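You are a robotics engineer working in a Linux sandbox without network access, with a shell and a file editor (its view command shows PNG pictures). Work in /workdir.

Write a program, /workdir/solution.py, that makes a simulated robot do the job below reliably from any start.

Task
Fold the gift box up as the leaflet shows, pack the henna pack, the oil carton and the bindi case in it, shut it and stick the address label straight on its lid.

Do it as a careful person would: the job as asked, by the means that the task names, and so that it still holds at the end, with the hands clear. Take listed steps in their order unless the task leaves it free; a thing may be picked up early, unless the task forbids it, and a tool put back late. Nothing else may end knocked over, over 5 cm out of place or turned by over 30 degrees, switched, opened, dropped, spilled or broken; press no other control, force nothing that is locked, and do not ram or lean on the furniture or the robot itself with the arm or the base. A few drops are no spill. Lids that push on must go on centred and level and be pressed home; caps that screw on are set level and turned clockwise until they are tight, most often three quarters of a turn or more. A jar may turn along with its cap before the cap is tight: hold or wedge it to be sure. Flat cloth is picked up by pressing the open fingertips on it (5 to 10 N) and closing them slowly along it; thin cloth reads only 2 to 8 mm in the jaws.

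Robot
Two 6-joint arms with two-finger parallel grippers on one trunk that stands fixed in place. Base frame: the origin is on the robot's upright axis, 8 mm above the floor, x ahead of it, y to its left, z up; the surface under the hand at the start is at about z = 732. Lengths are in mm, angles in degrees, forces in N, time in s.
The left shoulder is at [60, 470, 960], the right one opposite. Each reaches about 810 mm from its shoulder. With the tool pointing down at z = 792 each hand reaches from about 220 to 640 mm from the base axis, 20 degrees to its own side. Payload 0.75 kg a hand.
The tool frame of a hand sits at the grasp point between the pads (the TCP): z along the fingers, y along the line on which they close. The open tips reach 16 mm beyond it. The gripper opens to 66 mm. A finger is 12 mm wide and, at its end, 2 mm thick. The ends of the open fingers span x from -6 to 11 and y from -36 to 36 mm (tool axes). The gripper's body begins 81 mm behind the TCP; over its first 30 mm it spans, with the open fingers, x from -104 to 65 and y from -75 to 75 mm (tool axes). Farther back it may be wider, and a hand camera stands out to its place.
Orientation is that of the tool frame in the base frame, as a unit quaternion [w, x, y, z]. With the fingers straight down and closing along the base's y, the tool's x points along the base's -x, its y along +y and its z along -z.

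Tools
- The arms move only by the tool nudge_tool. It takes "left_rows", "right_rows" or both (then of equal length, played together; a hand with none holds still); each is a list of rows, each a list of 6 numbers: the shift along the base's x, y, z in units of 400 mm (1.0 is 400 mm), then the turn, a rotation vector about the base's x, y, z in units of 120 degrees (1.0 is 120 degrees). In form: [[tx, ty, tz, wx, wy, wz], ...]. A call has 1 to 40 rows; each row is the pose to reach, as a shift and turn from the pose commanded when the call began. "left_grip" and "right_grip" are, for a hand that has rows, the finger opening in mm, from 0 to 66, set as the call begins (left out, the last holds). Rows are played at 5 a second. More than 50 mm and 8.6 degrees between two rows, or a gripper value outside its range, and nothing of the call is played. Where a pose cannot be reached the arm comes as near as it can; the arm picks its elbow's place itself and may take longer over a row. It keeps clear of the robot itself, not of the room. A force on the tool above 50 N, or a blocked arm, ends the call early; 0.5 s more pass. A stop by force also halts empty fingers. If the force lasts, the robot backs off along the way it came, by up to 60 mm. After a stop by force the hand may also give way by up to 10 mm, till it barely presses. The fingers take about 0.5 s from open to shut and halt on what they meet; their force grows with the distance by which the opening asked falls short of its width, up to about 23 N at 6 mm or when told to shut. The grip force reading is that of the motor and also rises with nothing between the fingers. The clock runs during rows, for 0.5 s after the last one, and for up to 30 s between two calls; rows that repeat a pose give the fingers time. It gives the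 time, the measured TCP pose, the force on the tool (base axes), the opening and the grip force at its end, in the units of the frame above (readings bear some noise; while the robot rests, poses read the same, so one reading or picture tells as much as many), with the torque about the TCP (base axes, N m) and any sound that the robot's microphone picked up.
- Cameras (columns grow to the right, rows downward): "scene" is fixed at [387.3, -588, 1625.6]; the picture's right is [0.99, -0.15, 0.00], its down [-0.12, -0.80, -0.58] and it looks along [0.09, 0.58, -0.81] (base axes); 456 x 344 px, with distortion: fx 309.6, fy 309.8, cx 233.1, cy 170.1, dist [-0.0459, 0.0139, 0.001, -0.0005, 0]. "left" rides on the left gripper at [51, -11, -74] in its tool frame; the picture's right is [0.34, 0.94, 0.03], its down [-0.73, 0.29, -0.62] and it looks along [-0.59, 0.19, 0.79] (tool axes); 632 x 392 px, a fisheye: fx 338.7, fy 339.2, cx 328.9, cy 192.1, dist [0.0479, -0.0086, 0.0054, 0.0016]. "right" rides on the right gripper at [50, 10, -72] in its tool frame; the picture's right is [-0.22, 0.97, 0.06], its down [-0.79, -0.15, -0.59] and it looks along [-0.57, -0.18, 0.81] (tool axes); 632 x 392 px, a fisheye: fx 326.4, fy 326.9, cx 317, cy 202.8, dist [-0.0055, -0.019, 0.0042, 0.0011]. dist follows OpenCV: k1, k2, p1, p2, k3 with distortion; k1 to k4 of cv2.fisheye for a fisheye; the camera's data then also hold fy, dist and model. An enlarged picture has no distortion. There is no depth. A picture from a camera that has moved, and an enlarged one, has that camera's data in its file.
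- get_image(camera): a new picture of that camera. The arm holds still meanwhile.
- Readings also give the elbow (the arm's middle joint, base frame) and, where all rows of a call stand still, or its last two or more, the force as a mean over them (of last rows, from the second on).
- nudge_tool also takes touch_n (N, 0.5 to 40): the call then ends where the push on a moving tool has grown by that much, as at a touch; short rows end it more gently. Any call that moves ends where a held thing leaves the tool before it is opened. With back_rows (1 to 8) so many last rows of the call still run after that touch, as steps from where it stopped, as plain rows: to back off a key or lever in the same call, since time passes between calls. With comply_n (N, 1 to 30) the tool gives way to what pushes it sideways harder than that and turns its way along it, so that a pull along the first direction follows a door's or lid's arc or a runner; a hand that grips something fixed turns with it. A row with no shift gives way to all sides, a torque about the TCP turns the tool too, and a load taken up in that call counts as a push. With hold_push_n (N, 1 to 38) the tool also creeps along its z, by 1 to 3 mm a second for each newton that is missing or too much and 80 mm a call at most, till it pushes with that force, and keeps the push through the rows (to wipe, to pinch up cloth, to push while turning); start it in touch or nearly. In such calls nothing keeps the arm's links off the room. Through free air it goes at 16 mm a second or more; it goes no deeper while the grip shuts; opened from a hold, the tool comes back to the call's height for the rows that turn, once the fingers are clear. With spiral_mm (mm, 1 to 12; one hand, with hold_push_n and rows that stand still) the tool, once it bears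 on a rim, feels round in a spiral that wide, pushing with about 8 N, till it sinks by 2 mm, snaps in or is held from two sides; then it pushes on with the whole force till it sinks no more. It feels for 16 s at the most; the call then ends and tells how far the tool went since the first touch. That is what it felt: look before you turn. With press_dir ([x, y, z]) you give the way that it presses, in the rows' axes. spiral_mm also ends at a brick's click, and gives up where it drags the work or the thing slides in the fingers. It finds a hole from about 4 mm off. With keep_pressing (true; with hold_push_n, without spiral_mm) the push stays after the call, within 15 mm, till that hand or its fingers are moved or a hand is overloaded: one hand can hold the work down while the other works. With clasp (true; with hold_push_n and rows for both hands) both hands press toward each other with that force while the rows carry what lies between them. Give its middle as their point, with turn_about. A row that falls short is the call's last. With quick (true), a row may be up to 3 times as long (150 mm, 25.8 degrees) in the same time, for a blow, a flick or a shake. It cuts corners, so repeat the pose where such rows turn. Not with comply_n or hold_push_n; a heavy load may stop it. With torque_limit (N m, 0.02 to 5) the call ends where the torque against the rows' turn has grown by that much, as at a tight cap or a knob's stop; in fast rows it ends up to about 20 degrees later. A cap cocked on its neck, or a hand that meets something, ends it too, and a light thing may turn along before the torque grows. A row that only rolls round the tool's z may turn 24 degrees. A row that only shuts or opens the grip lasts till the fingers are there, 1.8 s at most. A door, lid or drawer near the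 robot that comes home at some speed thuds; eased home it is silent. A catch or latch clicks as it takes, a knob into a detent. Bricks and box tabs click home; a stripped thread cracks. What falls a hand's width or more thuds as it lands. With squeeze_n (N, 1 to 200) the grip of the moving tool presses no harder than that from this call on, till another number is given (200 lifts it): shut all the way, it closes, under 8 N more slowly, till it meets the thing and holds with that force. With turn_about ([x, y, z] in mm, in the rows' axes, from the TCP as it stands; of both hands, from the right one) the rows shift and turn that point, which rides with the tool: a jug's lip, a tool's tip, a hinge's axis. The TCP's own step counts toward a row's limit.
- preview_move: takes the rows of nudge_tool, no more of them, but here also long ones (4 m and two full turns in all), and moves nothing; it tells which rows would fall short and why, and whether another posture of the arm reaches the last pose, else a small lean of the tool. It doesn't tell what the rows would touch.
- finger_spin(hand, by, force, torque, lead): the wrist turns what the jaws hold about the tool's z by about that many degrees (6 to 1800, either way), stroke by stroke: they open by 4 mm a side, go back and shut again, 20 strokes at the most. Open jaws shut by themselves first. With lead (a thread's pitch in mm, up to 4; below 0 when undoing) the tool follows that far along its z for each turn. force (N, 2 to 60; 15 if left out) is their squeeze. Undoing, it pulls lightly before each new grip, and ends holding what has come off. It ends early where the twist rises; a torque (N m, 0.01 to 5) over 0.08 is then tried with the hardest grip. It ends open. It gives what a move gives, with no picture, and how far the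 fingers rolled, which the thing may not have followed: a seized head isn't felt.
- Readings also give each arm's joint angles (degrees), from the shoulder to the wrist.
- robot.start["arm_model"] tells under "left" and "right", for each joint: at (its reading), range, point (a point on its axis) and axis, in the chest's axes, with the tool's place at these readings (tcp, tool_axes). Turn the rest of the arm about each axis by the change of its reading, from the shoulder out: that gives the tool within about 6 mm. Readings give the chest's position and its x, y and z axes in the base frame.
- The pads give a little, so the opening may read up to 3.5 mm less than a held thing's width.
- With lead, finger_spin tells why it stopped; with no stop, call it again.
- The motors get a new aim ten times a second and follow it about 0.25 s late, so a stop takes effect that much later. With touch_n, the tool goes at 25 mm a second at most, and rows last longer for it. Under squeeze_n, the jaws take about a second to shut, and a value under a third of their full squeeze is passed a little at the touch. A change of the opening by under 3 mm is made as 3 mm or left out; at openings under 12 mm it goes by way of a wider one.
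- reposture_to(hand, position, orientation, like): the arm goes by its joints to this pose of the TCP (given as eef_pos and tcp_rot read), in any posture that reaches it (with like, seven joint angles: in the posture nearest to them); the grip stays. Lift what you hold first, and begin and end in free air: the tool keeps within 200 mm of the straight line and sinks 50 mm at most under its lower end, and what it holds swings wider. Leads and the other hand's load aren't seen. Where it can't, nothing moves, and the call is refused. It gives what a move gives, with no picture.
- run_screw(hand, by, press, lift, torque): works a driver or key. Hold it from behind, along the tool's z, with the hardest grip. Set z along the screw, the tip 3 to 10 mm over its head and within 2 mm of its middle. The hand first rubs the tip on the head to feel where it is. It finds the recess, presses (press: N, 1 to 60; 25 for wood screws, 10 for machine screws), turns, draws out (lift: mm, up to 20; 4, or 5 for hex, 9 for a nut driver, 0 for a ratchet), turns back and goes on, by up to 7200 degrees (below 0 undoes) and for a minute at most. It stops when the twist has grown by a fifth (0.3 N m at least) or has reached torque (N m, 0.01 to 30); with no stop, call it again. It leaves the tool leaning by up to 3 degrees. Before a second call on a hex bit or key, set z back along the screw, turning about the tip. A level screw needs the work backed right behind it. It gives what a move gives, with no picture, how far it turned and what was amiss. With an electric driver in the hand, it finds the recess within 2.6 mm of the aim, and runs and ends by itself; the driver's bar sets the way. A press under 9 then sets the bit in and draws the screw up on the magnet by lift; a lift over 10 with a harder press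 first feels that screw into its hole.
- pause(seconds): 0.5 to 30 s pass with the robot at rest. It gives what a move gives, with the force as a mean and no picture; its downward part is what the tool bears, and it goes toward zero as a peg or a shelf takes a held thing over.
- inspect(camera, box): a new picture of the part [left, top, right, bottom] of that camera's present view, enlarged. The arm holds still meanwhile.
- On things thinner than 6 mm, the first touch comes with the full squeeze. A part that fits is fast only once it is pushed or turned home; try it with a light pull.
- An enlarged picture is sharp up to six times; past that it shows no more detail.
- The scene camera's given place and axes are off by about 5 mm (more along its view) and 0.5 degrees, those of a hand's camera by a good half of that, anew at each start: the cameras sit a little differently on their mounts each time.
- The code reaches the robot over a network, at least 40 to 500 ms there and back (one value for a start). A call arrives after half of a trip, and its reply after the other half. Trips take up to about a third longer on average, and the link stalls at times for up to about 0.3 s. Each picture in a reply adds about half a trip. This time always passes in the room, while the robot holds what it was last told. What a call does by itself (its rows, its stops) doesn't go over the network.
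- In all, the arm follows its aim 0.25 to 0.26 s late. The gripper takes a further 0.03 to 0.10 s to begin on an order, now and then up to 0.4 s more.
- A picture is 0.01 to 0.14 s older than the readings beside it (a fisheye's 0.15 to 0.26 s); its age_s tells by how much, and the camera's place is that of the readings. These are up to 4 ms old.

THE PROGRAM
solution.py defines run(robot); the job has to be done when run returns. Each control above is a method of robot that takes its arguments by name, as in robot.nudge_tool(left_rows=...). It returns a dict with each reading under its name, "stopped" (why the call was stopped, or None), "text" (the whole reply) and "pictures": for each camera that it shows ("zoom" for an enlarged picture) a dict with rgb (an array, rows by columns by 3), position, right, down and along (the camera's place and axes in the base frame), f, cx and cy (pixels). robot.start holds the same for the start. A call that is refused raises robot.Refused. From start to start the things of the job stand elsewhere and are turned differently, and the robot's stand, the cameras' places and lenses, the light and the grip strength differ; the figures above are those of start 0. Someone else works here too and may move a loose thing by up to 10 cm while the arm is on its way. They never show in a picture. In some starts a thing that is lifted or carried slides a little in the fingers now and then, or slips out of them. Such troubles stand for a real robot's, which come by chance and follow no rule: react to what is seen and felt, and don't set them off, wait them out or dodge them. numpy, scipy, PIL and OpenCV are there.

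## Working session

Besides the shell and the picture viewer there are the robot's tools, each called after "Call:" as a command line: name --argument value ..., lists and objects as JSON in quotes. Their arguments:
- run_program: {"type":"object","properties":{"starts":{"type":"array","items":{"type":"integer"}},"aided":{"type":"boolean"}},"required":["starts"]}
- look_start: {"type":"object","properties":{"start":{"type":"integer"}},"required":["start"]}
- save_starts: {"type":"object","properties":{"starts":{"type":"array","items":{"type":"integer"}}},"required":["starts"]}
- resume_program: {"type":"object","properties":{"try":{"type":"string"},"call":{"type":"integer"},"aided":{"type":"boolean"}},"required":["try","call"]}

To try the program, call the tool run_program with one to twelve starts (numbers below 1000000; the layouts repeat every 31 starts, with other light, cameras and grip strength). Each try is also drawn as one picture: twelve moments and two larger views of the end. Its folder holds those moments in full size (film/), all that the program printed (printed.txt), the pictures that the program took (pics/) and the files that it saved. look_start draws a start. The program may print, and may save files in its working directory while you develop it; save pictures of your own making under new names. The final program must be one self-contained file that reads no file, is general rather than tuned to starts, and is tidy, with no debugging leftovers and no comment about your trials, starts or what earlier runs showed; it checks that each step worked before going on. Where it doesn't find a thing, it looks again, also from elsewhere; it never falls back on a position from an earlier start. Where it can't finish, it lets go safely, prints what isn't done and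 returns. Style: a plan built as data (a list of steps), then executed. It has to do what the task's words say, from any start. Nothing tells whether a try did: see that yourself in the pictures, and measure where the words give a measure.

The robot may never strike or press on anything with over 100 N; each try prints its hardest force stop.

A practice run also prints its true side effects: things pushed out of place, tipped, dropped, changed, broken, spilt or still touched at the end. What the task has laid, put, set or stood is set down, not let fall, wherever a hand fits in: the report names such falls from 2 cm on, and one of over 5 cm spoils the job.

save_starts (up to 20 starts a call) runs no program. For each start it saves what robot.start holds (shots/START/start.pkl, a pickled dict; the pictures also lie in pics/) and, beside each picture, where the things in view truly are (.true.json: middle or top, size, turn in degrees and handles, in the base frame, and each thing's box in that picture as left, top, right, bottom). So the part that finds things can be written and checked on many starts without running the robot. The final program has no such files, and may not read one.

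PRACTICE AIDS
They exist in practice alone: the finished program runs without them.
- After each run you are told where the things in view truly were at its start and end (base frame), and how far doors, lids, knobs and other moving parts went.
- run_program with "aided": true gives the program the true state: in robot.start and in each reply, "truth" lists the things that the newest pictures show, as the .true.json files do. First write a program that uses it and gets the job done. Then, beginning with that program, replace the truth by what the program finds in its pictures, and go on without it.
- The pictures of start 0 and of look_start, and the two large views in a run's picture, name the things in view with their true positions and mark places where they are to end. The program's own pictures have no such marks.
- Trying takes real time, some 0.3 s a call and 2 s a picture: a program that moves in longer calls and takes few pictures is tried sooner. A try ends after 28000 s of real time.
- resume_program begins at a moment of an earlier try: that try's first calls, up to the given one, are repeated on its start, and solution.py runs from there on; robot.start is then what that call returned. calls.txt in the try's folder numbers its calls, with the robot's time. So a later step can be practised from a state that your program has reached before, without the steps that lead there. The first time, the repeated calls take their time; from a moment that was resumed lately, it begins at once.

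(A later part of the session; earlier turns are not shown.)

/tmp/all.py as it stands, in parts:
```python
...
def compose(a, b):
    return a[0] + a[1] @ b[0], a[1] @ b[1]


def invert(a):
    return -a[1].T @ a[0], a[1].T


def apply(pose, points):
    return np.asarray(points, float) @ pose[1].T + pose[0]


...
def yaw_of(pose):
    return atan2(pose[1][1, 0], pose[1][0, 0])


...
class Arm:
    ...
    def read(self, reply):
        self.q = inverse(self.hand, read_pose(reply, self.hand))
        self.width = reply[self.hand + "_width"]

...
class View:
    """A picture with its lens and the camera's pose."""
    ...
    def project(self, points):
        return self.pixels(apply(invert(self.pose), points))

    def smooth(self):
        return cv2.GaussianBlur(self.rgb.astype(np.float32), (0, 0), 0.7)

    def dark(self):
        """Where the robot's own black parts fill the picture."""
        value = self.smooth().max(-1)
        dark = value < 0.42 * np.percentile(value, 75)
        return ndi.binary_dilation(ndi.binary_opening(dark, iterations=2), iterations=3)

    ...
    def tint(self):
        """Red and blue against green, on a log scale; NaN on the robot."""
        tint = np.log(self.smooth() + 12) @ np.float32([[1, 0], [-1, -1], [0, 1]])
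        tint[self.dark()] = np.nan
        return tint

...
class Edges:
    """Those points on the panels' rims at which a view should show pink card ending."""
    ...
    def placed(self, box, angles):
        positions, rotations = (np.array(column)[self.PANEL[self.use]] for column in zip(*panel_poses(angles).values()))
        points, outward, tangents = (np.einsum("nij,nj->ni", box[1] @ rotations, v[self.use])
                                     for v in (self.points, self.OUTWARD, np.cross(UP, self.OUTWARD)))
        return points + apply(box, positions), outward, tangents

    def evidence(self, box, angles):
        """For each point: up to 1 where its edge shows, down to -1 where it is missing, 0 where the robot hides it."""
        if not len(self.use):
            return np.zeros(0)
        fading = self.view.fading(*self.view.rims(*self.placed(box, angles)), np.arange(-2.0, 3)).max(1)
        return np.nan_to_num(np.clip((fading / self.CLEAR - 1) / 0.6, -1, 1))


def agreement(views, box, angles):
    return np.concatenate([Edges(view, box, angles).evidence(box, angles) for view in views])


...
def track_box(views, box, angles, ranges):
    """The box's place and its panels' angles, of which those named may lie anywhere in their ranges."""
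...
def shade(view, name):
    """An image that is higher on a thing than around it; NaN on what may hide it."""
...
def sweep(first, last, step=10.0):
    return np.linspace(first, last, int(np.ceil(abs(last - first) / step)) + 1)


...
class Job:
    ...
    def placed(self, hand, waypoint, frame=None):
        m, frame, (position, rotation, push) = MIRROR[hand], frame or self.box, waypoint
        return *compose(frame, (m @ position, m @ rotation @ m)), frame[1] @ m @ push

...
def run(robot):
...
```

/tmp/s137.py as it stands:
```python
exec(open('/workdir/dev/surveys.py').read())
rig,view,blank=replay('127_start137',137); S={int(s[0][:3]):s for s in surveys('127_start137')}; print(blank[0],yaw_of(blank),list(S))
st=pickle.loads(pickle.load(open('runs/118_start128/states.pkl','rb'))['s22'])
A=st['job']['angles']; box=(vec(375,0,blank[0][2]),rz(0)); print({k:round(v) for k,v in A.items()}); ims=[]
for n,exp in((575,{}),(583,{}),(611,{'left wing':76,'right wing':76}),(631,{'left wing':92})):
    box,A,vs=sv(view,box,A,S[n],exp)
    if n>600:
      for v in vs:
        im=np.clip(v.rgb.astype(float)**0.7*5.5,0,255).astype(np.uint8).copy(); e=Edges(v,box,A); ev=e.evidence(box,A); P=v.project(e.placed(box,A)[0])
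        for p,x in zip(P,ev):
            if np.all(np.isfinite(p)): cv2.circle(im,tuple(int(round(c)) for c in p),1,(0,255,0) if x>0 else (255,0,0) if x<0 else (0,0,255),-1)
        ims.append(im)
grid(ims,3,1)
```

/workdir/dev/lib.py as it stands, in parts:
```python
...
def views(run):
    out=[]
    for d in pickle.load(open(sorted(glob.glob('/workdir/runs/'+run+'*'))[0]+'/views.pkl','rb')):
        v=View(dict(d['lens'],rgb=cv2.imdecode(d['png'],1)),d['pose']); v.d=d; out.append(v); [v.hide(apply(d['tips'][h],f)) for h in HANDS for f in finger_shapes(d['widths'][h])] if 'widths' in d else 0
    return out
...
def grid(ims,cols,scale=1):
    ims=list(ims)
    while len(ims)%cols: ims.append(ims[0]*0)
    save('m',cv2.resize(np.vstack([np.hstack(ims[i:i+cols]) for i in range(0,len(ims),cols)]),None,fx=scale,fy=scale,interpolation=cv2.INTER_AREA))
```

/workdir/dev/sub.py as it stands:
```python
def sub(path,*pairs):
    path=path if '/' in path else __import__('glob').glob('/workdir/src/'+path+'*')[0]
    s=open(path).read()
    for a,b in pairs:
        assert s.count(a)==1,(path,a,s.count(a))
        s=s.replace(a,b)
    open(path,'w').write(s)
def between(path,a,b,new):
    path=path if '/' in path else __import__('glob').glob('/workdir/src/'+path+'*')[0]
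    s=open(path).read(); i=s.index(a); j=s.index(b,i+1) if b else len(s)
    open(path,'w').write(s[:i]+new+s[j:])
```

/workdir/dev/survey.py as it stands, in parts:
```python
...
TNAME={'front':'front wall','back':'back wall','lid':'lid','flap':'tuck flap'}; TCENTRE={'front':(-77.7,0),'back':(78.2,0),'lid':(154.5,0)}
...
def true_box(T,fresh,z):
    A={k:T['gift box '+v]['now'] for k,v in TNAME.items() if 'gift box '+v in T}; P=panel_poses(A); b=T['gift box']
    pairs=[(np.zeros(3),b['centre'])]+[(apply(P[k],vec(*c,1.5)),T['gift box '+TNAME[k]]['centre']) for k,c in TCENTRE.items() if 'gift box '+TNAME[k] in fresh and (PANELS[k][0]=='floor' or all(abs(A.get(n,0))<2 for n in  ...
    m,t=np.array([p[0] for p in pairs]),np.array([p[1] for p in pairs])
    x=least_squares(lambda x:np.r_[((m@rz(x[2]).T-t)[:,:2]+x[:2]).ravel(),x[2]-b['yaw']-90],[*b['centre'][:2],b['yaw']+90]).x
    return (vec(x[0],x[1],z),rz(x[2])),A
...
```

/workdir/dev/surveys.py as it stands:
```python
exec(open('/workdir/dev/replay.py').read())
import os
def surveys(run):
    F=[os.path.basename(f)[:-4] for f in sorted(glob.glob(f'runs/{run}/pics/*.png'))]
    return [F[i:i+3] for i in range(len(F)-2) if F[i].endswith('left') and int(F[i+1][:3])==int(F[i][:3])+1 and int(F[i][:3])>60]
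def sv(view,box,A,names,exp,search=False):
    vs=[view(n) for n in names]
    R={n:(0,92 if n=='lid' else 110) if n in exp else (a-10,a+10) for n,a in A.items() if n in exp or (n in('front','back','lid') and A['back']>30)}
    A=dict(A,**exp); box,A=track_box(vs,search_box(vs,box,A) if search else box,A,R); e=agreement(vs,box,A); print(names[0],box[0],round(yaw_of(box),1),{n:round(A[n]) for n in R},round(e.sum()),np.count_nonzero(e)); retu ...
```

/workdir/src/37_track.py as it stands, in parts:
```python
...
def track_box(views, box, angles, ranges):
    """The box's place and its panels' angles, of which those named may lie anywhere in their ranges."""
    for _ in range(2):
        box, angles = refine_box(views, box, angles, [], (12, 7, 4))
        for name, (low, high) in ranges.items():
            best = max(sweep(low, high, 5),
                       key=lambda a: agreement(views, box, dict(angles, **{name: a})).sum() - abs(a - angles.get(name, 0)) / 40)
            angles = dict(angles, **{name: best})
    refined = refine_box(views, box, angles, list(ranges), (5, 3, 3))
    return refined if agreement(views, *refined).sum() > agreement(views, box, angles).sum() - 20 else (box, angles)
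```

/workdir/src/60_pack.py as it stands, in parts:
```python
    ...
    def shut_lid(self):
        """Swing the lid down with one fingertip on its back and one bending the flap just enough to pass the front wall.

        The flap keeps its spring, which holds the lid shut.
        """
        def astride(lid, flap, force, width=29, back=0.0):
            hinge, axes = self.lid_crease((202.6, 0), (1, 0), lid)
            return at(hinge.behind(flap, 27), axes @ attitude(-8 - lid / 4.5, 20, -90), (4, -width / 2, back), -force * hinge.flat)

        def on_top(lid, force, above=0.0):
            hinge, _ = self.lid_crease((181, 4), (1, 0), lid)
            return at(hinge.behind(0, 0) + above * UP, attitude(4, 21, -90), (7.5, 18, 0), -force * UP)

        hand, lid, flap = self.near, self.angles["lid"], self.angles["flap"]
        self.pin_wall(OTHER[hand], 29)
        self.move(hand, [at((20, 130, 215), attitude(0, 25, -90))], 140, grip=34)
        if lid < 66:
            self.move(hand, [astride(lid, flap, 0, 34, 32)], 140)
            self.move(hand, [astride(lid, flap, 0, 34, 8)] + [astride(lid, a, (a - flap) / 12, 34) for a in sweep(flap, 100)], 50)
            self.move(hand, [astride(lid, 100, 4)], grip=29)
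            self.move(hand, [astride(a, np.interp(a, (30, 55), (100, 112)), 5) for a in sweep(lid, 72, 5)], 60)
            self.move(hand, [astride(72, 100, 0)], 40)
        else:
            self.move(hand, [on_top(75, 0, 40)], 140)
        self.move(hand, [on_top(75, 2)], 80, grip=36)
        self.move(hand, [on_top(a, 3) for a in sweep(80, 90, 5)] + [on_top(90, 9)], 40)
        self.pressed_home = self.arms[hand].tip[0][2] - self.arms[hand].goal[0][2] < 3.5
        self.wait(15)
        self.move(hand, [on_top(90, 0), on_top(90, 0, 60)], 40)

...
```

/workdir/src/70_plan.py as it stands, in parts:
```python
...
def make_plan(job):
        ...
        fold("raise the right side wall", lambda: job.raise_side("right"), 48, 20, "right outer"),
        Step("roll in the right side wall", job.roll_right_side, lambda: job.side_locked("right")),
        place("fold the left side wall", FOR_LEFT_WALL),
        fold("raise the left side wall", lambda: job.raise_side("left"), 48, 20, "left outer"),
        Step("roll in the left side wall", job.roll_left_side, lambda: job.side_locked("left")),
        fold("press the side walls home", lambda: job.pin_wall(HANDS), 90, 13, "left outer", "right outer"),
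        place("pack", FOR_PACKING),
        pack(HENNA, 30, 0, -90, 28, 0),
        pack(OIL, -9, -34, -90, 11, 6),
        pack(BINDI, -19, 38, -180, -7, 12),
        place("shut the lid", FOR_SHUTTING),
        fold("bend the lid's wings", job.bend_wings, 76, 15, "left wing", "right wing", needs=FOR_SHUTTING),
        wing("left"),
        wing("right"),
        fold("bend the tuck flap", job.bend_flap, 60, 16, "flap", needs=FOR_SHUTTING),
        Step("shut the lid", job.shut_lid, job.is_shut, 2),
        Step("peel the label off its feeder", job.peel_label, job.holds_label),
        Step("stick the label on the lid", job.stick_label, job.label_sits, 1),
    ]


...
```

View /tmp/a.png

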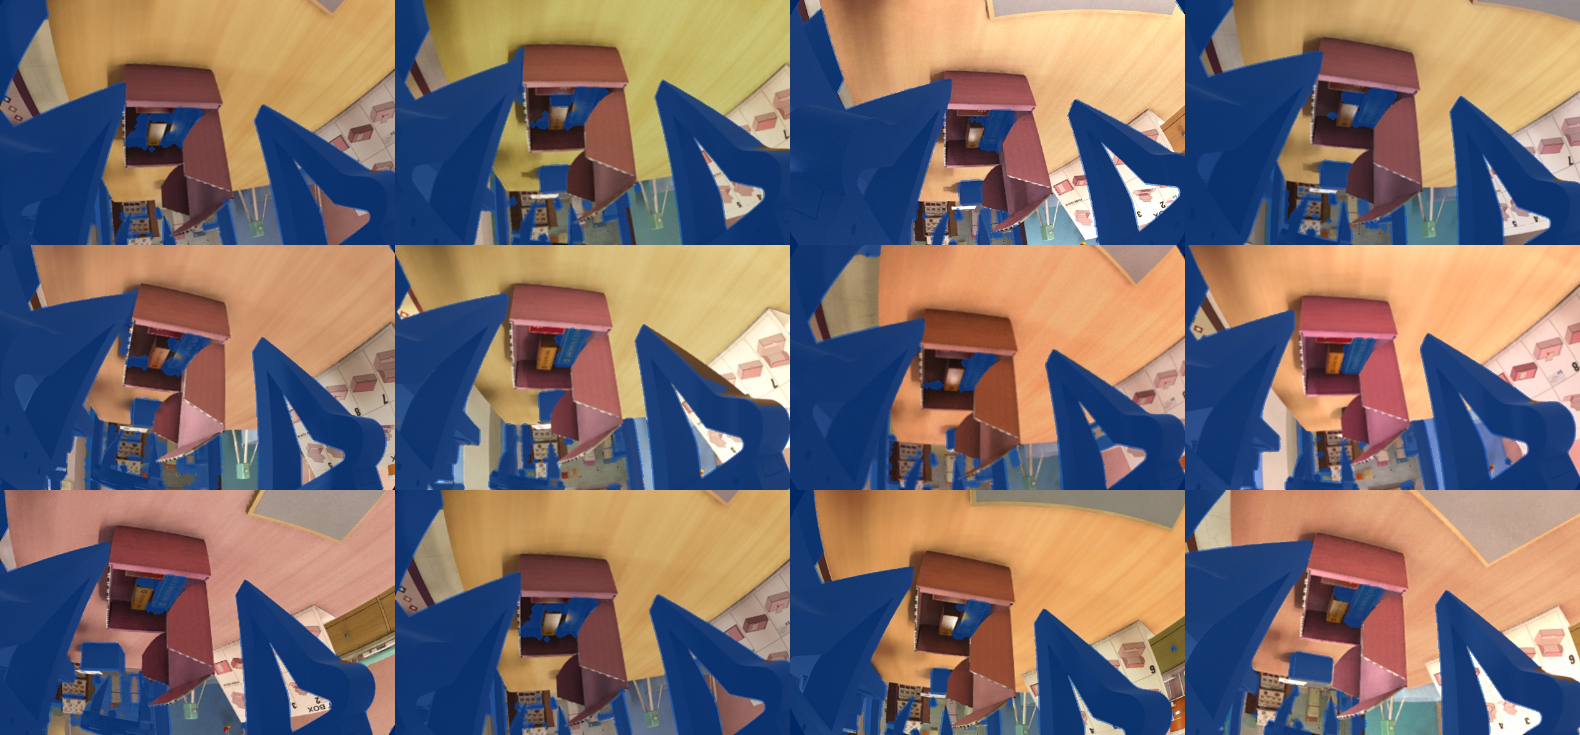

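```bash
cd /workdir && nproc; ls -la runs/*/views.pkl | awk '$5>25e6{split($9,a,"/"); printf "%s ",a[2]}'; echo; cat dev/survey.py dev/model.py | head -50; ls dev/*.py | grep -v "/e[0-9]*.py\|solution" | sed 's/dev\///' | tr '\n' ' '; cat src/38_things*; grep -n "\.tint\|fading\|pinkness" src/* | cut -c1-100
```

```text
2
072_start4 079_start1 079_start13 079_start16 079_start17 079_start2 079_start9 081_start0 081_start1 081_start13 081_start16 081_start17 081_start2 081_start6 081_start9 082_start0 082_start10 082_start11 082_start15 082_start16 082_start3 082_start5 082_start6 082_start7 082_start8 085_start12 085_start14 085_start18 085_start19 085_start32 085_start33 085_start34 085_start44 087_start31 087_start35 087_start36 087_start37 087_start38 087_start40 087_start41 087_start42 087_start46 087_start47 087_start48 090_start40 090_start43 090_start45 090_start46 090_start49 090_start50 090_start62 090_start63 090_start64 090_start75 095_start39 095_start45 095_start66 095_start67 095_start68 095_start69 095_start70 095_start71 095_start72 095_start73 095_start74 095_start76 101_start20 101_start27 109_start29 109_start51 109_start52 109_start53 109_start54 109_start55 109_start56 109_start57 109_start58 109_start59 109_start60 109_start61 118_start117 118_start128 
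def survey(job,hand):
    job.stand_by(hand)
    for r,d in ((attitude(0,35,-90),270),(attitude(25,-5,-20),290)):
        _,R,_=job.placed(hand,at((0,0,0),r))
        job.rig.move({hand:[viewpoint(job.rig,hand,apply(job.box,vec(10,30*SIDE[hand],20)),R,d)]},150,dwell=1)
        job.rig.look(hand)
    job.stand_by(hand); relocate(job)
TNAME={'front':'front wall','back':'back wall','lid':'lid','flap':'tuck flap'}; TCENTRE={'front':(-77.7,0),'back':(78.2,0),'lid':(154.5,0)}
for _h,_s in SIDE.items():
    for _k,_v,_c in (('front ear','front ear',(-76.7,107.1)),('back ear','back ear',(76.7,107.1)),('wing','lid wing',(155.2,96.2)),('outer','outer wall',(0,114.9)),('top','wall top',(0,144.8)),('inner','inner wall',(0,173.8))):
        TNAME[_h+' '+_k]=_h+' '+_v; TCENTRE[_h+' '+_k]=(_c[0],_s*_c[1])
def true_box(T,fresh,z):
    A={k:T['gift box '+v]['now'] for k,v in TNAME.items() if 'gift box '+v in T}; P=panel_poses(A); b=T['gift box']
    pairs=[(np.zeros(3),b['centre'])]+[(apply(P[k],vec(*c,1.5)),T['gift box '+TNAME[k]]['centre']) for k,c in TCENTRE.items() if 'gift box '+TNAME[k] in fresh and (PANELS[k][0]=='floor' or all(abs(A.get(n,0))<2 for n in A if n.split()[0]==k.split()[0] and n.split()[-1] in('outer','top','inner')) and k.endswith('inner'))]
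    m,t=np.array([p[0] for p in pairs]),np.array([p[1] for p in pairs])
    x=least_squares(lambda x:np.r_[((m@rz(x[2]).T-t)[:,:2]+x[:2]).ravel(),x[2]-b['yaw']-90],[*b['centre'][:2],b['yaw']+90]).x
    return (vec(x[0],x[1],z),rz(x[2])),A
class Thing:
    def __init__(s,name):
        t=Dev.truth[name]; s.centre=vec(*t['centre'])+vec(0,0,1.0); s.size=vec(*t['size']); s.yaw=t['yaw']
def true_block(name,T=None):
    t=(T or Dev.truth)[name]; s=vec(*t['size']); yaw=t['yaw']
    if s[1]>s[0]: s=s[[1,0,2]]; yaw+=90
    return Block(name,(vec(*t['centre']),rz(yaw)),s)
GOODS=('henna pack','bindi case','oil carton')
# ---- dev-only geometric model
import itertools
from scipy.spatial import ConvexHull
def _box(x,y,z): return np.array(list(itertools.product(x,y,z)),float)
def hand_parts(w):
    P={}
    for s in (1,-1):
        h=w/2
        P['fin%+d'%s]=np.vstack([_box((-5,10),(s*h,s*(h+2)),(0,)),_box((-24,18),(s*h,s*(h+23)),(-55,)),_box((-29,27),(s*h,s*(h+28)),(-70,-88))])
    P['rail']=_box((-38,20),(-78,78),(-120,-90)); P['cam']=_box((35,65),(-30,30),(-125,-86))
    P['mount']=np.vstack([_box((-110,-62),(-24,24),(-155,-110)),_box((-40,),(-24,24),(-150,-125))]); P['body']=_box((-30,30),(-32,32),(-235,-120))
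    return P
_H={}
def hand_model(w):
    w=int(round(w))
    if w not in _H:
        out={}
        for k,v in hand_parts(w).items():
            hull=ConvexHull(v); pts=[v]
            for a,b in {tuple(sorted(e)) for t in hull.simplices for e in itertools.combinations(t,2)}:
                pts.append(np.linspace(v[a],v[b],int(np.linalg.norm(v[a]-v[b])/7)+2))
            out[k]=(v,np.vstack(pts),hull.equations,hull.simplices)
        _H[w]=out
    return _H[w]
def hand_gap(ta,wa,tb,wb):
base0.py base1.py blank.py boardfit.py cam.py dry.py dryfull.py dryslide.py full.py goff.py grips.py gtrace.py hooks.py inbox.py jumps.py kin.py label_lay.py labfit.py labv.py lib.py margins.py model.py packv.py pinch.py probe.py probel.py probem.py pry.py replay.py roll.py roll2.py slots.py state128.py stats.py sub.py survey.py surveys.py t1.py t10.py t11.py t12.py t13.py t14.py t15.py t16.py t17.py t18.py t19.py t2.py t20.py t21.py t22.py t23.py t24.py t25.py t26.py t27.py t28.py t29.py t3.py t4.py t40.py t41.py t42.py t43.py t44.py t5.py t6.py t7.py t8.py t9.py tint.py tint2.py tint3.py verify.py 

# ---------------------------------------------------------------- the gifts, their board and the label

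HENNA, OIL, BINDI, BOARD, LABEL = "henna pack", "oil carton", "bindi case", "gift board", "address label"
FEEDER_HEIGHT, BOARD_RIM = 75.0, 7.0
USUAL_SIZES = {HENNA: vec(124, 29, 17), OIL: vec(69, 23, 22), BINDI: vec(48, 39, 16), BOARD: vec(226, 145, 8), LABEL: vec(78, 55, 0.2)}
CORNERS = np.array(list(itertools.product((-0.5, 0.5), repeat=3)))


@functools.lru_cache(maxsize=40)
def shade(view, name):
    """An image that is higher on a thing than around it; NaN on what may hide it."""
    levels = np.log(view.smooth() + 12)
    if name != LABEL:
        levels = cv2.morphologyEx(levels, cv2.MORPH_OPEN, np.ones((5, 5)))
    red, blue = levels[..., 0] - levels[..., 1], levels[..., 2] - levels[..., 1]
    image = {HENNA: np.clip(2 * np.minimum(0.02 - red, -0.1 - blue), 0, 0.3),
             BINDI: np.clip(red - 0.35, 0, 0.3),
             OIL: np.clip(np.minimum(-0.45 - blue, 0.9 - 3 * np.abs(red - 0.22)), 0, 0.3),
             BOARD: 0.5 * levels[..., 2] - levels[..., 0], LABEL: 0.25 * levels[..., 2] - 0.5 * np.clip(red, 0.05, 0.45)}[name]
    image = cv2.morphologyEx(image, cv2.MORPH_CLOSE, np.ones((5, 5)))
    if name == BOARD:
        gifts = np.maximum(shade(view, HENNA), shade(view, BINDI) - 0.1) > 0.15
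        image[view.dark() | ndi.binary_dilation(gifts, iterations=4)] = np.nan
    return np.where(view.fingers, np.nan, image)


def tinted(view, name, card):
    """An image that is 1 where a gift's colour shows, judged against some points on the pink card."""
    levels = np.where(view.fingers, np.nan, np.moveaxis(np.log(view.smooth() + 12), -1, 0))
    red, green, blue = (level - np.nanmedian(sample(level, view.project(card))) for level in levels)
    r, b = red - green, blue - green
    found = {HENNA: (r < -0.28) & (b < -0.18), OIL: (r > -0.3) & (b < np.minimum(r - 0.3, -0.4)),
             BINDI: r > np.clip(0.35 - red, 0.25, 0.36)}
    return found[name].astype(np.float32)


class Block:
    """A thing with square corners: its pose, with x along its longest side, and its size."""

    def __init__(self, name, pose, size):
        self.name, self.pose, self.size = name, pose, size

    @property
    def corners(self):
        return apply(self.pose, CORNERS * self.size)

    def changed(self, x):
        """Shifted, turned and grown in its own axes; it grows upward from where it rests."""
        return Block(self.name, compose(self.pose, (x[:3] + x[8] / 2 * UP, matrix_of(x[3:6]))), self.size + x[6:])

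    def outline(self, view):
        """Points on its outline in a view, as blends of its corners, and the outward normals there."""
        pixels = view.project(self.corners)
        hull = cv2.convexHull(pixels.astype(np.float32), returnPoints=False)[:, 0]
        blends, normals = [], []
        for i, j in zip(hull, np.roll(hull, -1)):
            side = pixels[j] - pixels[i]
            for share in np.linspace(0, 1, int(np.clip(np.linalg.norm(side) / 5, 2, 24)) + 1)[1:-1]:
                blends.append(np.eye(8)[i] * (1 - share) + np.eye(8)[j] * share)
                normals.append(unit(vec(side[1], -side[0])))
        return np.reshape(blends, (-1, 8)), np.reshape(normals, (-1, 2))


def search_block(views, name, size, bottom, near, radius):
    """The likeliest place of a thing that rests at a height."""
    outline = both_halves([(-size[0] / 2, size[1] / 2), (size[0] / 2, size[1] / 2)])
    top, rotation = search_outline([(view, shade(view, name)) for view in views], outline, bottom + size[2],
                                   range(-90, 90, 5), 2 + size[1] / 75, 1.3, near, radius)
    return Block(name, (top - size[2] / 2 * UP, rotation), size)


def fit_block(views, guess, spread, reaches=(18, 12, 8, 5, 4)):
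    """Fit a thing to its outline in the views; gives it and, for each view, the share of the outline that agrees."""
    x, spread = np.zeros(9), vec(*spread)
    for reach in reaches:
        matches, block = [], guess.changed(x * spread)
        for view in views:
            blends, normals = block.outline(view)
            pixels = view.project(blends @ block.corners)
            shift, strength = steepest_drop(shade(view, guess.name), pixels, normals, reach)
            found = strength > 0.008
            matches.append((view, blends[found], (pixels + normals * shift[:, None])[found], normals[found], len(found)))

        def misses(x):
            corners = guess.changed(x * spread).corners
            return [np.sum((view.project(blends @ corners) - target) * normals, 1) for view, blends, target, normals, _ in matches]

        x = least_squares(lambda x: np.concatenate(misses(x) + [x] * 4), x, loss="cauchy", f_scale=max(1, reach / 4), max_nfev=8).x
    return guess.changed(x * spread), vec(*(np.sum(np.abs(miss) < 2.5) / match[-1] for miss, match in zip(misses(x), matches)))


def match_block(views, name, table, near):
    """How well the best two views bear out a thing near a place, and the thing. A gift may also lie off its board, or on its side."""
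    size, board = USUAL_SIZES[name], USUAL_SIZES[BOARD][2]
    ways = {BOARD: [(size, 0)], LABEL: [(size, FEEDER_HEIGHT)]}.get(name, itertools.product((size, size[[0, 2, 1]]), (board, 0)))
    spread = (8, 8, 2, 0.01, 0.01, 8, 0.5, 0.5, 0.01) if name == LABEL else (6, 6, 0.01, 0.01, 0.01, 8, *(size * (0.05, 0.04, 0.02)))
    found = []
    for rank, (size, bottom) in enumerate(ways):
        position, rotation = search_block(views, name, size, table + bottom, near, 110).pose
        for turn in (0, 90) if name == BINDI else (0,):
            block, shares = fit_block(views, Block(name, (position, rotation @ rz(turn)), size), spread)
            misshapen = max(0, np.abs(block.size / size - 1)[:2].max() - 0.1)
            found.append((np.sort(shares)[-2:].mean() - 0.08 * rank - misshapen, block))
    log('  match', name, np.array([f[0] for f in found]), max(found, key=lambda entry: entry[0])[1].size)  # DEV
    return max(found, key=lambda entry: entry[0])
src/30_vision.py:64:    def pinkness(self):
src/30_vision.py:79:        return np.dstack([ndi.gaussian_filter(self.tint, (0.9, 0.9, 0), order, t
src/30_vision.py:87:    def fading(self, pixels, across, offsets):
src/30_vision.py:162:    return search_outline([(view, view.pinkness())], OUTLINE, height, range(-75
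src/30_vision.py:167:    pink = view.pinkness()
src/37_track.py:48:        fading = self.view.fading(*self.view.rims(*self.placed(box, angles)), np.
src/37_track.py:49:        return np.nan_to_num(np.clip((fading / self.CLEAR - 1) / 0.6, -1, 1))
src/37_track.py:59:    images, found = [view.pinkness() for view in views], []
src/37_track.py:83:                shift, strength = strongest(np.sqrt(np.nan_to_num(view.fading(pix
```

```bash
cd /workdir && cat > /tmp/p.py <<'EOF'
exec(open('/workdir/dev/sub.py').read())
sub('30',('''    def dark(self):
        """Where the robot's own black parts fill the picture."""
        value = self.smooth().max(-1)
        dark = value < 0.42 * np.percentile(value, 75)
''','''    def dark(self, redness=None):
        """Where the robot's own black parts fill the picture. An image of the redness tells them from card in the shade."""
        value = self.smooth().max(-1)
        dark = value < 0.42 * np.percentile(value, 75)
        if redness is not None and dark.any():
            dark &= redness < np.percentile(redness[dark], 25) + 0.2
'''),("tint[self.dark()] = np.nan","tint[self.dark(tint[..., 0])] = np.nan"))
EOF
python3 /tmp/p.py; head -9 dev/lib.py; cat > dev/evalmask.py <<'EOF'
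import os; os.environ['OMP_NUM_THREADS']=os.environ['OPENBLAS_NUM_THREADS']='1'
exec(open('/workdir/dev/lib.py').read())
cv2.setNumThreads(1)
_dark=View.dark
def one(run):
    V=pickle.load(open(run+'/views.pkl','rb')); G=pickle.loads(pickle.load(open(run+'/states.pkl','rb'))['s3'])['job']['G']; out=[]
    for a,b,c in zip(V[24:],V[25:],V[26:]):
        if not(a['cam']=='left' and b['cam']=='right' and b['call']==a['call']+1 and c['call']==b['call']+2): continue
        fresh=a['fresh']|b['fresh']|c['fresh']; tb,TA=true_box(c['truth'],c['fresh'],c['truth']['gift box']['centre'][2]-1.5); tb=compose(G,tb); A=a['angles']
        if abs(c['truth']['gift box'].get('tilt') or 0)>3: continue
        exp={k:max(0,v-5) for k,v in TA.items() if abs(v-A.get(k,0))>9 and v>15 and (not k.endswith(('top','inner')) or A[k]<50)}
        R={n:(0,92 if n=='lid' else 110) if n in exp else (x-10,x+10) for n,x in A.items() if (n in exp and not n.endswith(('top','inner'))) or (n in('front','back','lid') and A['back']>30)}
        res=[]
        for new in (0,1):
            View.dark=_dark if new else (lambda s,r=None:_dark(s))
            vs=[View(dict(x['lens'],rgb=cv2.imdecode(x['png'],1)),x['pose']) for x in(a,b,c)]
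            box,S=track_box(vs,a['box'],dict(A,**exp),R); e=agreement(vs,box,S)
            res.append(dict(dx=apply(invert(tb),box[0])[:2],dyaw=yaw_of(box)-yaw_of(tb),ang={k:S[k]-TA[k] for k in R if k in TA and 'gift box '+TNAME[k] in fresh},e=e.sum(),n=np.count_nonzero(e)))
        out.append((run.split('/')[-1],a['call'],TA,res))
    return out
from multiprocessing import Pool
R=sum(Pool(2).map(one,sorted(sum((glob.glob('/workdir/runs/%s_start*'%r) for r in('109','118','101')),[])),1),[])
pickle.dump(R,open('/tmp/evalmask.pkl','wb')); print(len(R))
EOF
ls -d runs/101_start* runs/109_start* | while read d; do python3 -c "
import pickle,sys
print('$d', 's3' in pickle.load(open('$d/states.pkl','rb')))"; done | grep -v True; time python3 dev/evalmask.py
```

```text
import glob,pickle,sys,json
_s=''.join(open(_f).read() for _f in sorted(glob.glob('/workdir/src/*.py'))); open('/tmp/all.py','w').write(_s); exec(compile(_s,'/tmp/all.py','exec'))
np.set_printoptions(suppress=True,precision=2,linewidth=220)
def log(*a): print(*a)
def views(run):
    out=[]
    for d in pickle.load(open(sorted(glob.glob('/workdir/runs/'+run+'*'))[0]+'/views.pkl','rb')):
        v=View(dict(d['lens'],rgb=cv2.imdecode(d['png'],1)),d['pose']); v.d=d; out.append(v); [v.hide(apply(d['tips'][h],f)) for h in HANDS for f in finger_shapes(d['widths'][h])] if 'widths' in d else 0
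    return out
Still running in the background as job /tmp/bash_jobs.1000/c67777471b2f (pid 28848).
```

```bash
cd /workdir; cat /tmp/bash_jobs.1000/c67777471b2f/{rc,stderr} 2>/dev/null; tail -2 /tmp/bash_jobs.1000/c67777471b2f/stdout | cut -c1-100; cat > /tmp/gp.py <<'EOF'
import glob,pickle,numpy as np
np.set_printoptions(suppress=True,precision=0,linewidth=200)
for d in sorted(sum((glob.glob('/workdir/runs/%s_start*'%r) for r in('090','095','109','118','101')),[])):
    S=pickle.load(open(d+'/states.pkl','rb'))
    if 's23' not in S: continue
    T=pickle.loads(S['s23'])['truth']; b=T['gift box']; a=np.radians(b['yaw']+90); R=np.array([[np.cos(a),np.sin(a)],[-np.sin(a),np.cos(a)]]); s=d.split('/')[-1]
    for g in('henna pack','oil carton','bindi case'):
        t=T[g]; s+=' | %s %s %s %.0f'%(g[0],R@(np.array(t['centre'][:2])-b['centre'][:2]),np.array(t['size']),(t['yaw']-b['yaw']+45)%90-45)
    print(s.replace('. ',' ').replace('.]',']'))
EOF
python3 /tmp/gp.py
```

```text
0

real	10m47.431s
user	21m12.278s
sys	0m1.876s
    return out
468
090_start40 | h [32 -1] [125  30  17] 2 | o [ -4 -33] [65 22 22] 0 | b [-12  39] [51 41 16] 0
090_start43 | h [31 -4] [125  30  17] 0 | o [ -4 -34] [76 26 24] -1 | b [-8 42] [47 38 17] 0
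090_start46 | h [33  2] [125  30  17] 0 | o [ -3 -35] [69 23 24] -2 | b [-8 40] [51 41 17] 1
090_start49 | h [33  5] [125  30  17] 1 | o [ -2 -36] [69 24 24] -2 | b [-8 38] [49 39 15] 0
090_start50 | h [30 -2] [125  30  17] 1 | o [ -4 -35] [65 22 21] 0 | b [-12  37] [53 43 15] 1
090_start62 | h [34  1] [125  30  17] 0 | o [ -2 -34] [68 23 23] 0 | b [-8 38] [53 42 16] 2
090_start63 | h [32  3] [125  30  17] 0 | o [ -5 -30] [66 22 21] 0 | b [-10  39] [53 43 17] 1
090_start64 | h [30  4] [125  30  17] 2 | o [ -5 -40] [67 23 23] 0 | b [-12  40] [50 40 15] 0
090_start75 | h [31  2] [125  30  17] -1 | o [ -3 -30] [73 25 22] -2 | b [-11  40] [52 42 15] 1
095_start39 | h [33 -5] [125  30  17] 1 | o [ -1 -34] [65 22 22] -2 | b [-9 36] [49 40 15] 2
095_start45 | h [33  4] [125  30  17] 0 | o [ -2 -38] [73 25 22] 0 | b [-12  40] [51 41 15] 0
095_start66 | h [30  5] [125  30  17] 3 | o [-11 -38] [75 26 24] -15 | b [-12  39] [47 37 15] 2
095_start67 | h [35  3] [125  30  17] 1 | o [  1 -36] [71 24 23] -1 | b [-7 39] [50 40 15] 1
095_start68 | h [32 -1] [125  30  17] 1 | o [ -3 -39] [70 24 20] 0 | b [-9 39] [50 40 17] 1
095_start69 | h [34 -2] [125  30  17] -1 | o [ -3 -34] [72 25 22] -1 | b [-7 38] [52 41 16] -1
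095_start70 | h [32 -2] [125  30  17] -1 | o [ -5 -30] [65 22 22] -1 | b [-8 40] [49 40 15] 0
095_start71 | h [31 -6] [125  30  17] 0 | o [ -3 -36] [65 22 22] -1 | b [-12  38] [51 41 16] 0
095_start72 | h [34 -1] [125  30  17] 1 | o [ -3 -34] [74 25 22] -1 | b [-7 38] [50 40 15] 1
095_start73 | h [30  1] [125  30  17] 0 | o [ -5 -33] [70 24 23] -4 | b [-13  39] [53 42 16] 1
095_start74 | h [31 -1] [125  30  17] 2 | o [ -4 -36] [76 26 24] 0 | b [-10  38] [47 38 17] 0
095_start76 | h [32  3] [125  30  17] 2 | o [ -3 -39] [73 25 22] 1 | b [-11  36] [51 41 15] 1
101_start20 | h [34 -0] [125  30  17] 0 | o [ -0 -35] [69 24 21] -2 | b [-8 37] [53 42 17] -1
101_start27 | h [33 -1] [125  30  17] 1 | o [ -4 -35] [66 23 21] 0 | b [-7 40] [49 39 16] 1
109_start29 | h [30 -3] [125  30  17] 2 | o [ -3 -37] [71 24 23] 0 | b [-12  38] [48 38 16] 0
109_start51 | h [33 -0] [125  30  17] 1 | o [ -3 -36] [69 24 21] -1 | b [-10  37] [53 42 17] 0
109_start52 | h [35 -2] [125  30  17] 1 | o [ -2 -36] [66 23 23] -1 | b [-8 39] [52 42 16] 0
109_start53 | h [29  4] [125  30  17] -1 | o [ -4 -41] [70 24 21] 1 | b [-11  40] [51 41 17] 0
109_start54 | h [31 -2] [125  30  17] 3 | o [ -4 -37] [67 23 23] 1 | b [-12  39] [47 38 17] 0
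109_start55 | h [27  0] [125  30  17] -3 | o [ -5 -37] [74 25 21] 1 | b [-11  37] [48 38 16] 1
109_start56 | h [31 -2] [125  30  17] 4 | o [ -3 -39] [67 23 21] 1 | b [-12  37] [49 39 15] 1
109_start57 | h [32 -4] [125  30  17] 0 | o [ -2 -35] [73 25 24] -1 | b [-9 37] [47 38 17] 0
109_start58 | h [31  2] [125  30  17] 0 | o [ -3 -33] [66 23 21] -1 | b [-10  41] [49 39 16] 0
109_start59 | h [33  6] [125  30  17] 1 | o [ -3 -37] [69 24 21] 1 | b [-8 39] [46 37 16] 1
109_start60 | h [30 -4] [125  30  17] 1 | o [ -5 -38] [71 24 23] 0 | b [-10  39] [48 38 16] 1
109_start61 | h [32  3] [125  30  17] -2 | o [ -3 -32] [74 26 21] -1 | b [-9 40] [52 41 17] -1
118_start117 | h [32  0] [125  30  17] 1 | o [ -3 -34] [74 25 21] 1 | b [-10  38] [48 38 16] 1
118_start128 | h [29 -1] [125  30  17] 1 | o [ -4 -32] [75 26 24] 0 | b [-10  38] [47 37 15] 0
```

```bash
cd /workdir && sed -i 's/pack(OIL, -9, -34, -90, 11, 6)/pack(OIL, -9, -30, -90, 11, 6)/; s/pack(BINDI, -19, 38, -180, -7, 12)/pack(BINDI, -19, 39, -180, -7, 12)/' src/70_plan*; cat > /tmp/em.py <<'EOF'
import pickle,numpy as np,collections
np.set_printoptions(suppress=True,precision=1,linewidth=200)
R=pickle.load(open('/tmp/evalmask.pkl','rb'))
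for new in (0,1):
    r=[x[3][new] for x in R]; dx=np.array([x['dx'] for x in r]); dy=np.array([x['dyaw'] for x in r]); q=np.array([x['e']/x['n'] for x in r])
    print('new' if new else 'old','dx',np.median(dx,0),np.percentile(np.abs(dx),[68,95,99],axis=0).T.ravel(),'yaw',np.percentile(np.abs(dy),[68,95,99]),'n',np.percentile([x['n'] for x in r],[1,10,50]),'q',(100*np.percentile(q,[0,1,5,50])))
A=collections.defaultdict(list)
for run,call,TA,res in R:
    for k in res[0]['ang']:
        a,b=res[0]['ang'][k],res[1]['ang'][k]; A[k.replace('left ','').replace('right ','')].append((a,b))
        if max(abs(a),abs(b))>11: print(run,call,k,round(TA[k]),round(a),round(b))
for k,v in A.items(): v=np.array(v); print(k,len(v),'mean',v.mean(0),'sd',v.std(0),'max',np.abs(v).max(0))
EOF
python3 /tmp/em.py; sed -i "s/(631,{'left wing':92}))/(631,{'left wing':92}),(651,{'left wing':92}),(662,{}),(679,{}),(699,{'left wing':92,'right wing':92}),(722,{'flap':60,'left wing':92,'right wing':92}))/; s/sv(view,box,A,S\[n\],exp)/sv(view,box,A,S[n],exp,n in(651,679))/" /tmp/s137.py; python3 /tmp/s137.py | tail -9
```

```text
old dx [-0.8 -0.1] [1.1 1.9 2.4 0.7 1.4 1.7] yaw [0.3 0.6 0.8] n [165.3 261.7 378. ] q [-86.   78.6  87.   95. ]
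new dx [-0.8 -0. ] [1.1 1.8 2.4 0.7 1.2 1.6] yaw [0.2 0.6 0.8] n [349.7 378.7 442.5] q [-86.   78.   85.   94.3]
109_start54 617 flap 56 0 14
118_start117 205 right front ear 93 12 3
front 389 mean [0.6 0.6] sd [1.2 1.1] max [6.1 6.4]
lid 345 mean [1.1 0.9] sd [2.2 2.1] max [6.9 6.9]
front ear 36 mean [1.8 1.7] sd [2.  1.6] max [11.6  9.3]
back ear 20 mean [2.1 1.8] sd [1.2 0.8] max [6.1 3.3]
outer 44 mean [0.3 0.6] sd [1.9 1.5] max [9.4 9.4]
wing 61 mean [-0.6 -0. ] sd [1.8 1.9] max [5.7 7. ]
flap 15 mean [0.3 2.1] sd [1.7 4.3] max [ 3.8 14.4]
575_left [375.31   2.17 750.99] -1.1 {'front': 88, 'back': 88, 'lid': 1} 333 347
583_left [374.35   2.07 750.99] -0.8 {'front': 89, 'back': 88, 'lid': 1} 339 353
611_left [378.94   3.12 750.99] -2.6 {'front': 90, 'back': 91, 'lid': -3, 'left wing': 76, 'right wing': 72} 389 398
631_left [380.68   3.86 750.99] -3.0 {'front': 90, 'back': 91, 'lid': -3, 'left wing': 84} 380 397
651_left [363.02   5.74 750.99] 8.8 {'front': 90, 'back': 91, 'lid': -1, 'left wing': 91} 307 316
662_left [362.88   5.02 750.99] 7.9 {'front': 91, 'back': 91, 'lid': -1} 379 413
679_left [374.42   1.38 750.99] -1.5 {'front': 91, 'back': 92, 'lid': -3} 354 378
699_left [374.96   1.34 750.99] -1.5 {'front': 91, 'back': 90, 'lid': -2, 'left wing': 74, 'right wing': 86} 393 404
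722_left [375.47   1.39 750.99] -2.0 {'front': 91, 'back': 90, 'lid': 1, 'flap': 56, 'left wing': 75, 'right wing': 85} 303 318
```

```bash
cd /workdir && cat > /tmp/f54.py <<'EOF'
exec(open('/workdir/dev/lib.py').read())
V=views('109_start54'); i=[k for k,v in enumerate(V) if v.d['call']==617][0]; vs=V[i:i+3]; A=vs[0].d['angles']; box=vs[0].d['box']
R={'front':(A['front']-10,A['front']+10),'back':(A['back']-10,A['back']+10),'lid':(A['lid']-10,A['lid']+10),'flap':(0,110)}
for e in (51,60):
    b,S=track_box(vs,box,dict(A,flap=e),R); print({k:round(S[k]) for k in R})
for a in range(40,85,5): print(a,[(round(e.sum()),np.count_nonzero(e)) for e in (agreement([v],b,dict(S,flap=a)) for v in vs)])
ims=[]
for a in (55,70):
  for v in vs:
    im=v.rgb.copy(); e=Edges(v,b,dict(S,flap=a)); ev=e.evidence(b,dict(S,flap=a)); P=v.project(e.placed(b,dict(S,flap=a))[0])
    for p,x in zip(P,ev):
        if np.all(np.isfinite(p)): cv2.circle(im,tuple(int(round(c)) for c in p),1,(0,255,0) if x>0 else (255,0,0) if x<0 else (0,0,255),-1)
    ims.append(im[200:,130:450])
grid(ims,3,1.5)
EOF
python3 /tmp/f54.py
```

```text
{'front': 90, 'back': 91, 'lid': 2, 'flap': 70}
{'front': 90, 'back': 91, 'lid': 2, 'flap': 70}
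40 [(110, np.int64(137)), (123, np.int64(125)), (47, np.int64(90))]
45 [(126, np.int64(130)), (122, np.int64(123)), (45, np.int64(89))]
50 [(120, np.int64(124)), (122, np.int64(123)), (63, np.int64(72))]
55 [(120, np.int64(124)), (122, np.int64(123)), (69, np.int64(71))]
60 [(119, np.int64(130)), (124, np.int64(128)), (43, np.int64(85))]
65 [(114, np.int64(142)), (126, np.int64(137)), (72, np.int64(84))]
70 [(114, np.int64(142)), (126, np.int64(134)), (72, np.int64(84))]
75 [(119, np.int64(128)), (122, np.int64(123)), (55, np.int64(58))]
80 [(119, np.int64(123)), (122, np.int64(123)), (41, np.int64(107))]
```

View /workdir/pics/m.png

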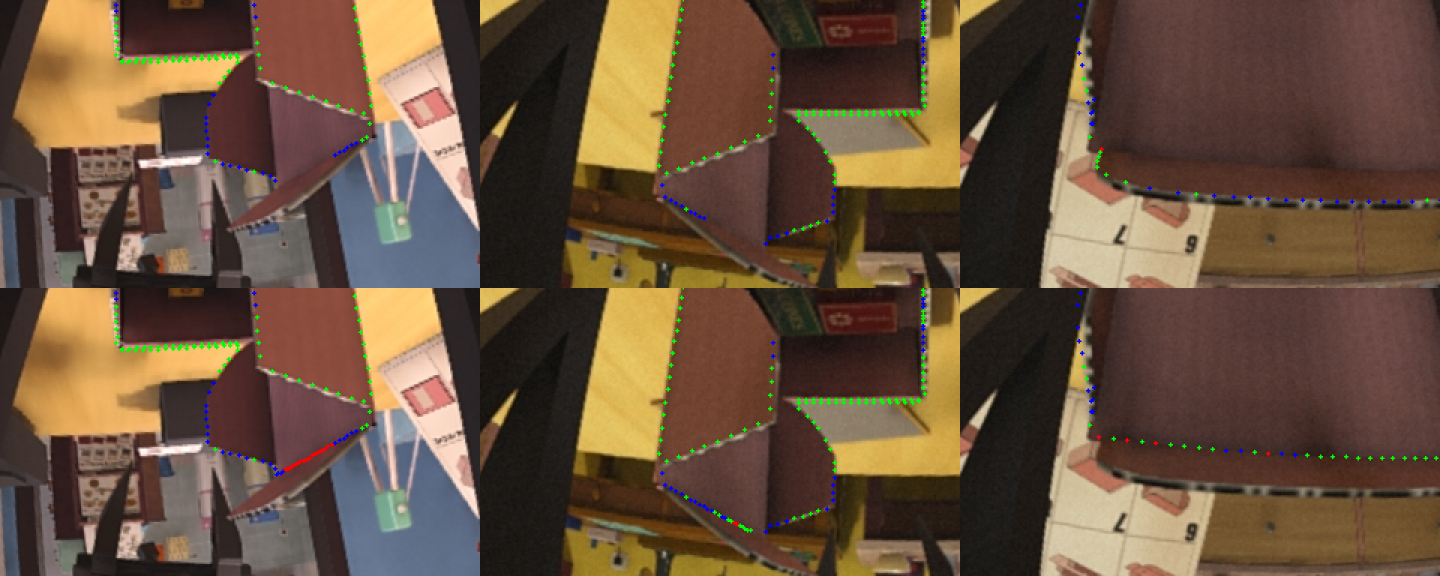

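```bash
cd /workdir && cat > /tmp/p.py <<'EOF'
exec(open('/workdir/dev/sub.py').read())
sub('37',('''            best = max(sweep(low, high, 5),
                       key=lambda a: agreement(views, box, dict(angles, **{name: a})).sum() - abs(a - angles.get(name, 0)) / 40)
''','''            best = max(sweep(low, high, 5),
                       key=lambda a: agreement(views, box, dict(angles, **{name: a})).sum() - 0.6 * abs(a - angles.get(name, 0)) ** 0.5)
'''))
sub('70',('job.bend_flap, 60, 16,','job.bend_flap, 56, 16,'))
sub('60',('''self.near, self.angles["lid"], self.angles["flap"]''','''self.near, self.angles["lid"], min(self.angles["flap"], 56)'''))
EOF
python3 /tmp/p.py; cat dev/dry.py | cut -c1-240; grep -n "take_wall\|free_wall" src/*
```

```text
# dry run of an experiment with ideal motion: reach, plate, hand-hand and table clearances; draws moments
exec(open('/workdir/dev/lib.py').read()); exec(open('/workdir/dev/model.py').read())
exec(open('/workdir/dev/survey.py').read())
SHOTS=[]; VERBOSE=True; WORST={}
def log(*a): pass
def checkpoint(*a): pass
def snap(*a,**k): pass
def tstate(): return ''
def tchange(): return ''
def relocate(job): pass
class Dev: truth=pickle.loads(pickle.load(open('/workdir/runs/049_start1/states.pkl','rb'))['sides'])['truth']
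Rig.look=lambda *a:None
class FakeRobot:
    def pause(s,**k): return {}
def dry_job(x=380,y=0,yaw=0,z=742,state=None):
    rig=Rig.__new__(Rig); rig.robot=FakeRobot(); rig.arms={}; rig.reply=__import__('collections').defaultdict(lambda:None,text='')
    st=state or pickle.loads(pickle.load(open('/workdir/runs/006_start1/states.pkl','rb'))['cal']); rig.mounts=st['rig']['mounts']
    for h in HANDS:
        a=rig.arms[h]=Arm.__new__(Arm); a.__dict__.update(st['arms'][h])
    job=Job(rig); job.box=(vec(x,y,z),rz(yaw)); rig.job=job
    if state: job.__dict__.update(st['job']); job.things={n:Block(*b) for n,b in job.things.items()}
    return job
def _rows(self,steps):
    self.todo=steps; return []
def _play(self,call):
    import inspect
    who='/'.join(f.function for f in inspect.stack(0)[2:7] if f.function not in('move','<module>','experiment','<lambda>','dry','_m','one','mapstar','worker','run'))
    hs=[h for h in HANDS if h+'_rows' in call]; res={}
    cards={n:apply(p,edge_points(PANELS[n][3],8)[0]+1.5*UP) for n,p in panel_poses(self.job.angles).items()}
    def note(k,v):
        res[k]=min(res.get(k,(999,)),v)
    for h in hs:
        if h+'_grip' in call: self.arms[h].width=call[h+'_grip']
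    for i in range(len(self.arms[hs[0]].todo)):
        for h in hs:
            a=self.arms[h]; t,a.push=a.todo[i]; q=a.joints_for(t); note('jump',(-np.abs(q-a.q).max(),i)); a.q=a.aim=q
            m=np.minimum(q-JOINT_LOW,JOINT_HIGH-q); note('joint',(m.min(),'j%d'%m.argmin(),i)); note('plate',(*plate_gap(h,t,a.width),i))
            for k,p in hand_model(a.width).items():
                b=apply(compose(invert(self.job.box),t),p[1])
                if not k.startswith('fin'): note('table',(b[:,2].min(),k,i))
                if (b[:,2]<82).any(): note('wide',(-np.abs(b[b[:,2]<82,1]).max(),k,i))
                if not k.startswith('fin'):
                    for n,c in cards.items(): note('card',((apply(compose(invert(t),self.job.box),c)@p[2][:,:3].T+p[2][:,3]).max(1).min(),k,n,i))
        L,R=self.arms['left'],self.arms['right']; note('hands',(*hand_gap(L.tip,L.width,R.tip,R.width),i))
    bad={k:v for k,v in res.items() if v[0]<dict(joint=2,plate=3,table=12,hands=8,wide=-2400,card=2,jump=-25)[k]}
    if bad and VERBOSE: print(' ',who,hs[0][0].upper(),'; '.join('%s %.0f %s'%(k,v[0],' '.join(map(str,v[1:]))) for k,v in bad.items()))
    self.heard_click=True
Arm.rows_for=_rows; Rig.play=_play; _reaches=Arm.reaches
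_move=Rig.move
def _m(self,*a,**k):
    Arm.reaches=lambda s,t,m=0:True
    try: return _move(self,*a,**k)
    finally: Arm.reaches=_reaches
Rig.move=_m
def render(hands,A,title='',eyes=((-1,0.0,0.25),(0,1,0.1),(-0.01,0,1)),size=330,scale=0.62):
    tris=[]
    for k,p in panel_polys(A).items():
        for i in range(1,len(p)-1): tris.append((p[[0,i,i+1]],(255,150,190)))
    for (t,w),c in zip(hands,((120,160,255),(130,220,130))):
        for v,_,_,sim in hand_model(w).values():
            for s in sim: tris.append((apply(t,v[s]),c))
    ims=[]
    for e in eyes:
        e=unit(vec(*e)); r=unit(np.cross(-e,UP)); u=np.cross(r,-e); M=np.array([r,-u,e]); im=np.full((size,size,3),255,np.uint8); Z=np.full((size,size),-1e9)
        for t,c in tris:
            p=(t-vec(20,0,90))@M.T*scale+[size/2,size/2,0]; n=np.cross(p[1]-p[0],p[2]-p[0])
            if np.linalg.norm(n)<1e-6: continue
            n=unit(n); m=np.zeros((size,size),np.uint8); cv2.fillConvexPoly(m,np.round(p[:,:2]).astype(np.int32),1); yy,xx=np.nonzero(m)
            z=np.clip(p[0,2]-(n[0]*(xx-p[0,0])+n[1]*(yy-p[0,1]))/(n[2]+1e-9),p[:,2].min(),p[:,2].max()); k=z>Z[yy,xx]
            Z[yy[k],xx[k]]=z[k]; im[yy[k],xx[k]]=np.array(c)*(0.45+0.55*abs(n@unit(vec(.4,-.6,1))))
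        ims.append(im)
    im=np.hstack(ims); cv2.putText(im,title,(3,14),0,.5,(0,0,0)); return im
def draw(job,title='',**A):
    import os
    if title not in os.environ.get('DRAW','').split(','): return
    SHOTS.append(render([(compose(invert(job.box),a.tip),a.width) for a in job.arms.values()],A,title))
def show(cols=1):
    while len(SHOTS)%cols: SHOTS.append(SHOTS[0]*0)
    save('m',np.vstack([np.hstack(SHOTS[i:i+cols]) for i in range(0,len(SHOTS),cols)]))
if len(sys.argv)>1 and sys.argv[0].endswith('dry.py'):
    exec(open('/workdir/dev/'+sys.argv[1]+'.py').read())
    if len(sys.argv)>3:
        experiment(dry_job(state=pickle.loads(pickle.load(open(glob.glob('/workdir/runs/'+sys.argv[2]+'*')[0]+'/states.pkl','rb'))[sys.argv[3]])))
    else:
        for pose in eval(sys.argv[2]) if len(sys.argv)>2 else [(384,35,-3)]:
            print(pose); experiment(dry_job(*pose))
    if SHOTS: show()
src/54_place.py:43:        waypoint = self.take_wall(hand, 31)
src/54_place.py:46:        self.free_wall(hand)
src/56_fold.py:83:        hold = self.take_wall(hand, 35, 20)
src/56_fold.py:88:        self.free_wall(hand)
src/56_fold.py:156:        hold = self.take_wall(holder, 20 if holder in self.clicked else 35)
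src/56_fold.py:165:        self.free_wall(holder)
src/56_fold.py:175:        self.press_down("right", self.take_wall("right", 12))
src/56_fold.py:178:        self.free_wall("right")
src/56_fold.py:198:    def take_wall(self, hand, height, lean=38):
src/56_fold.py:226:    def free_wall(self, hand):
```

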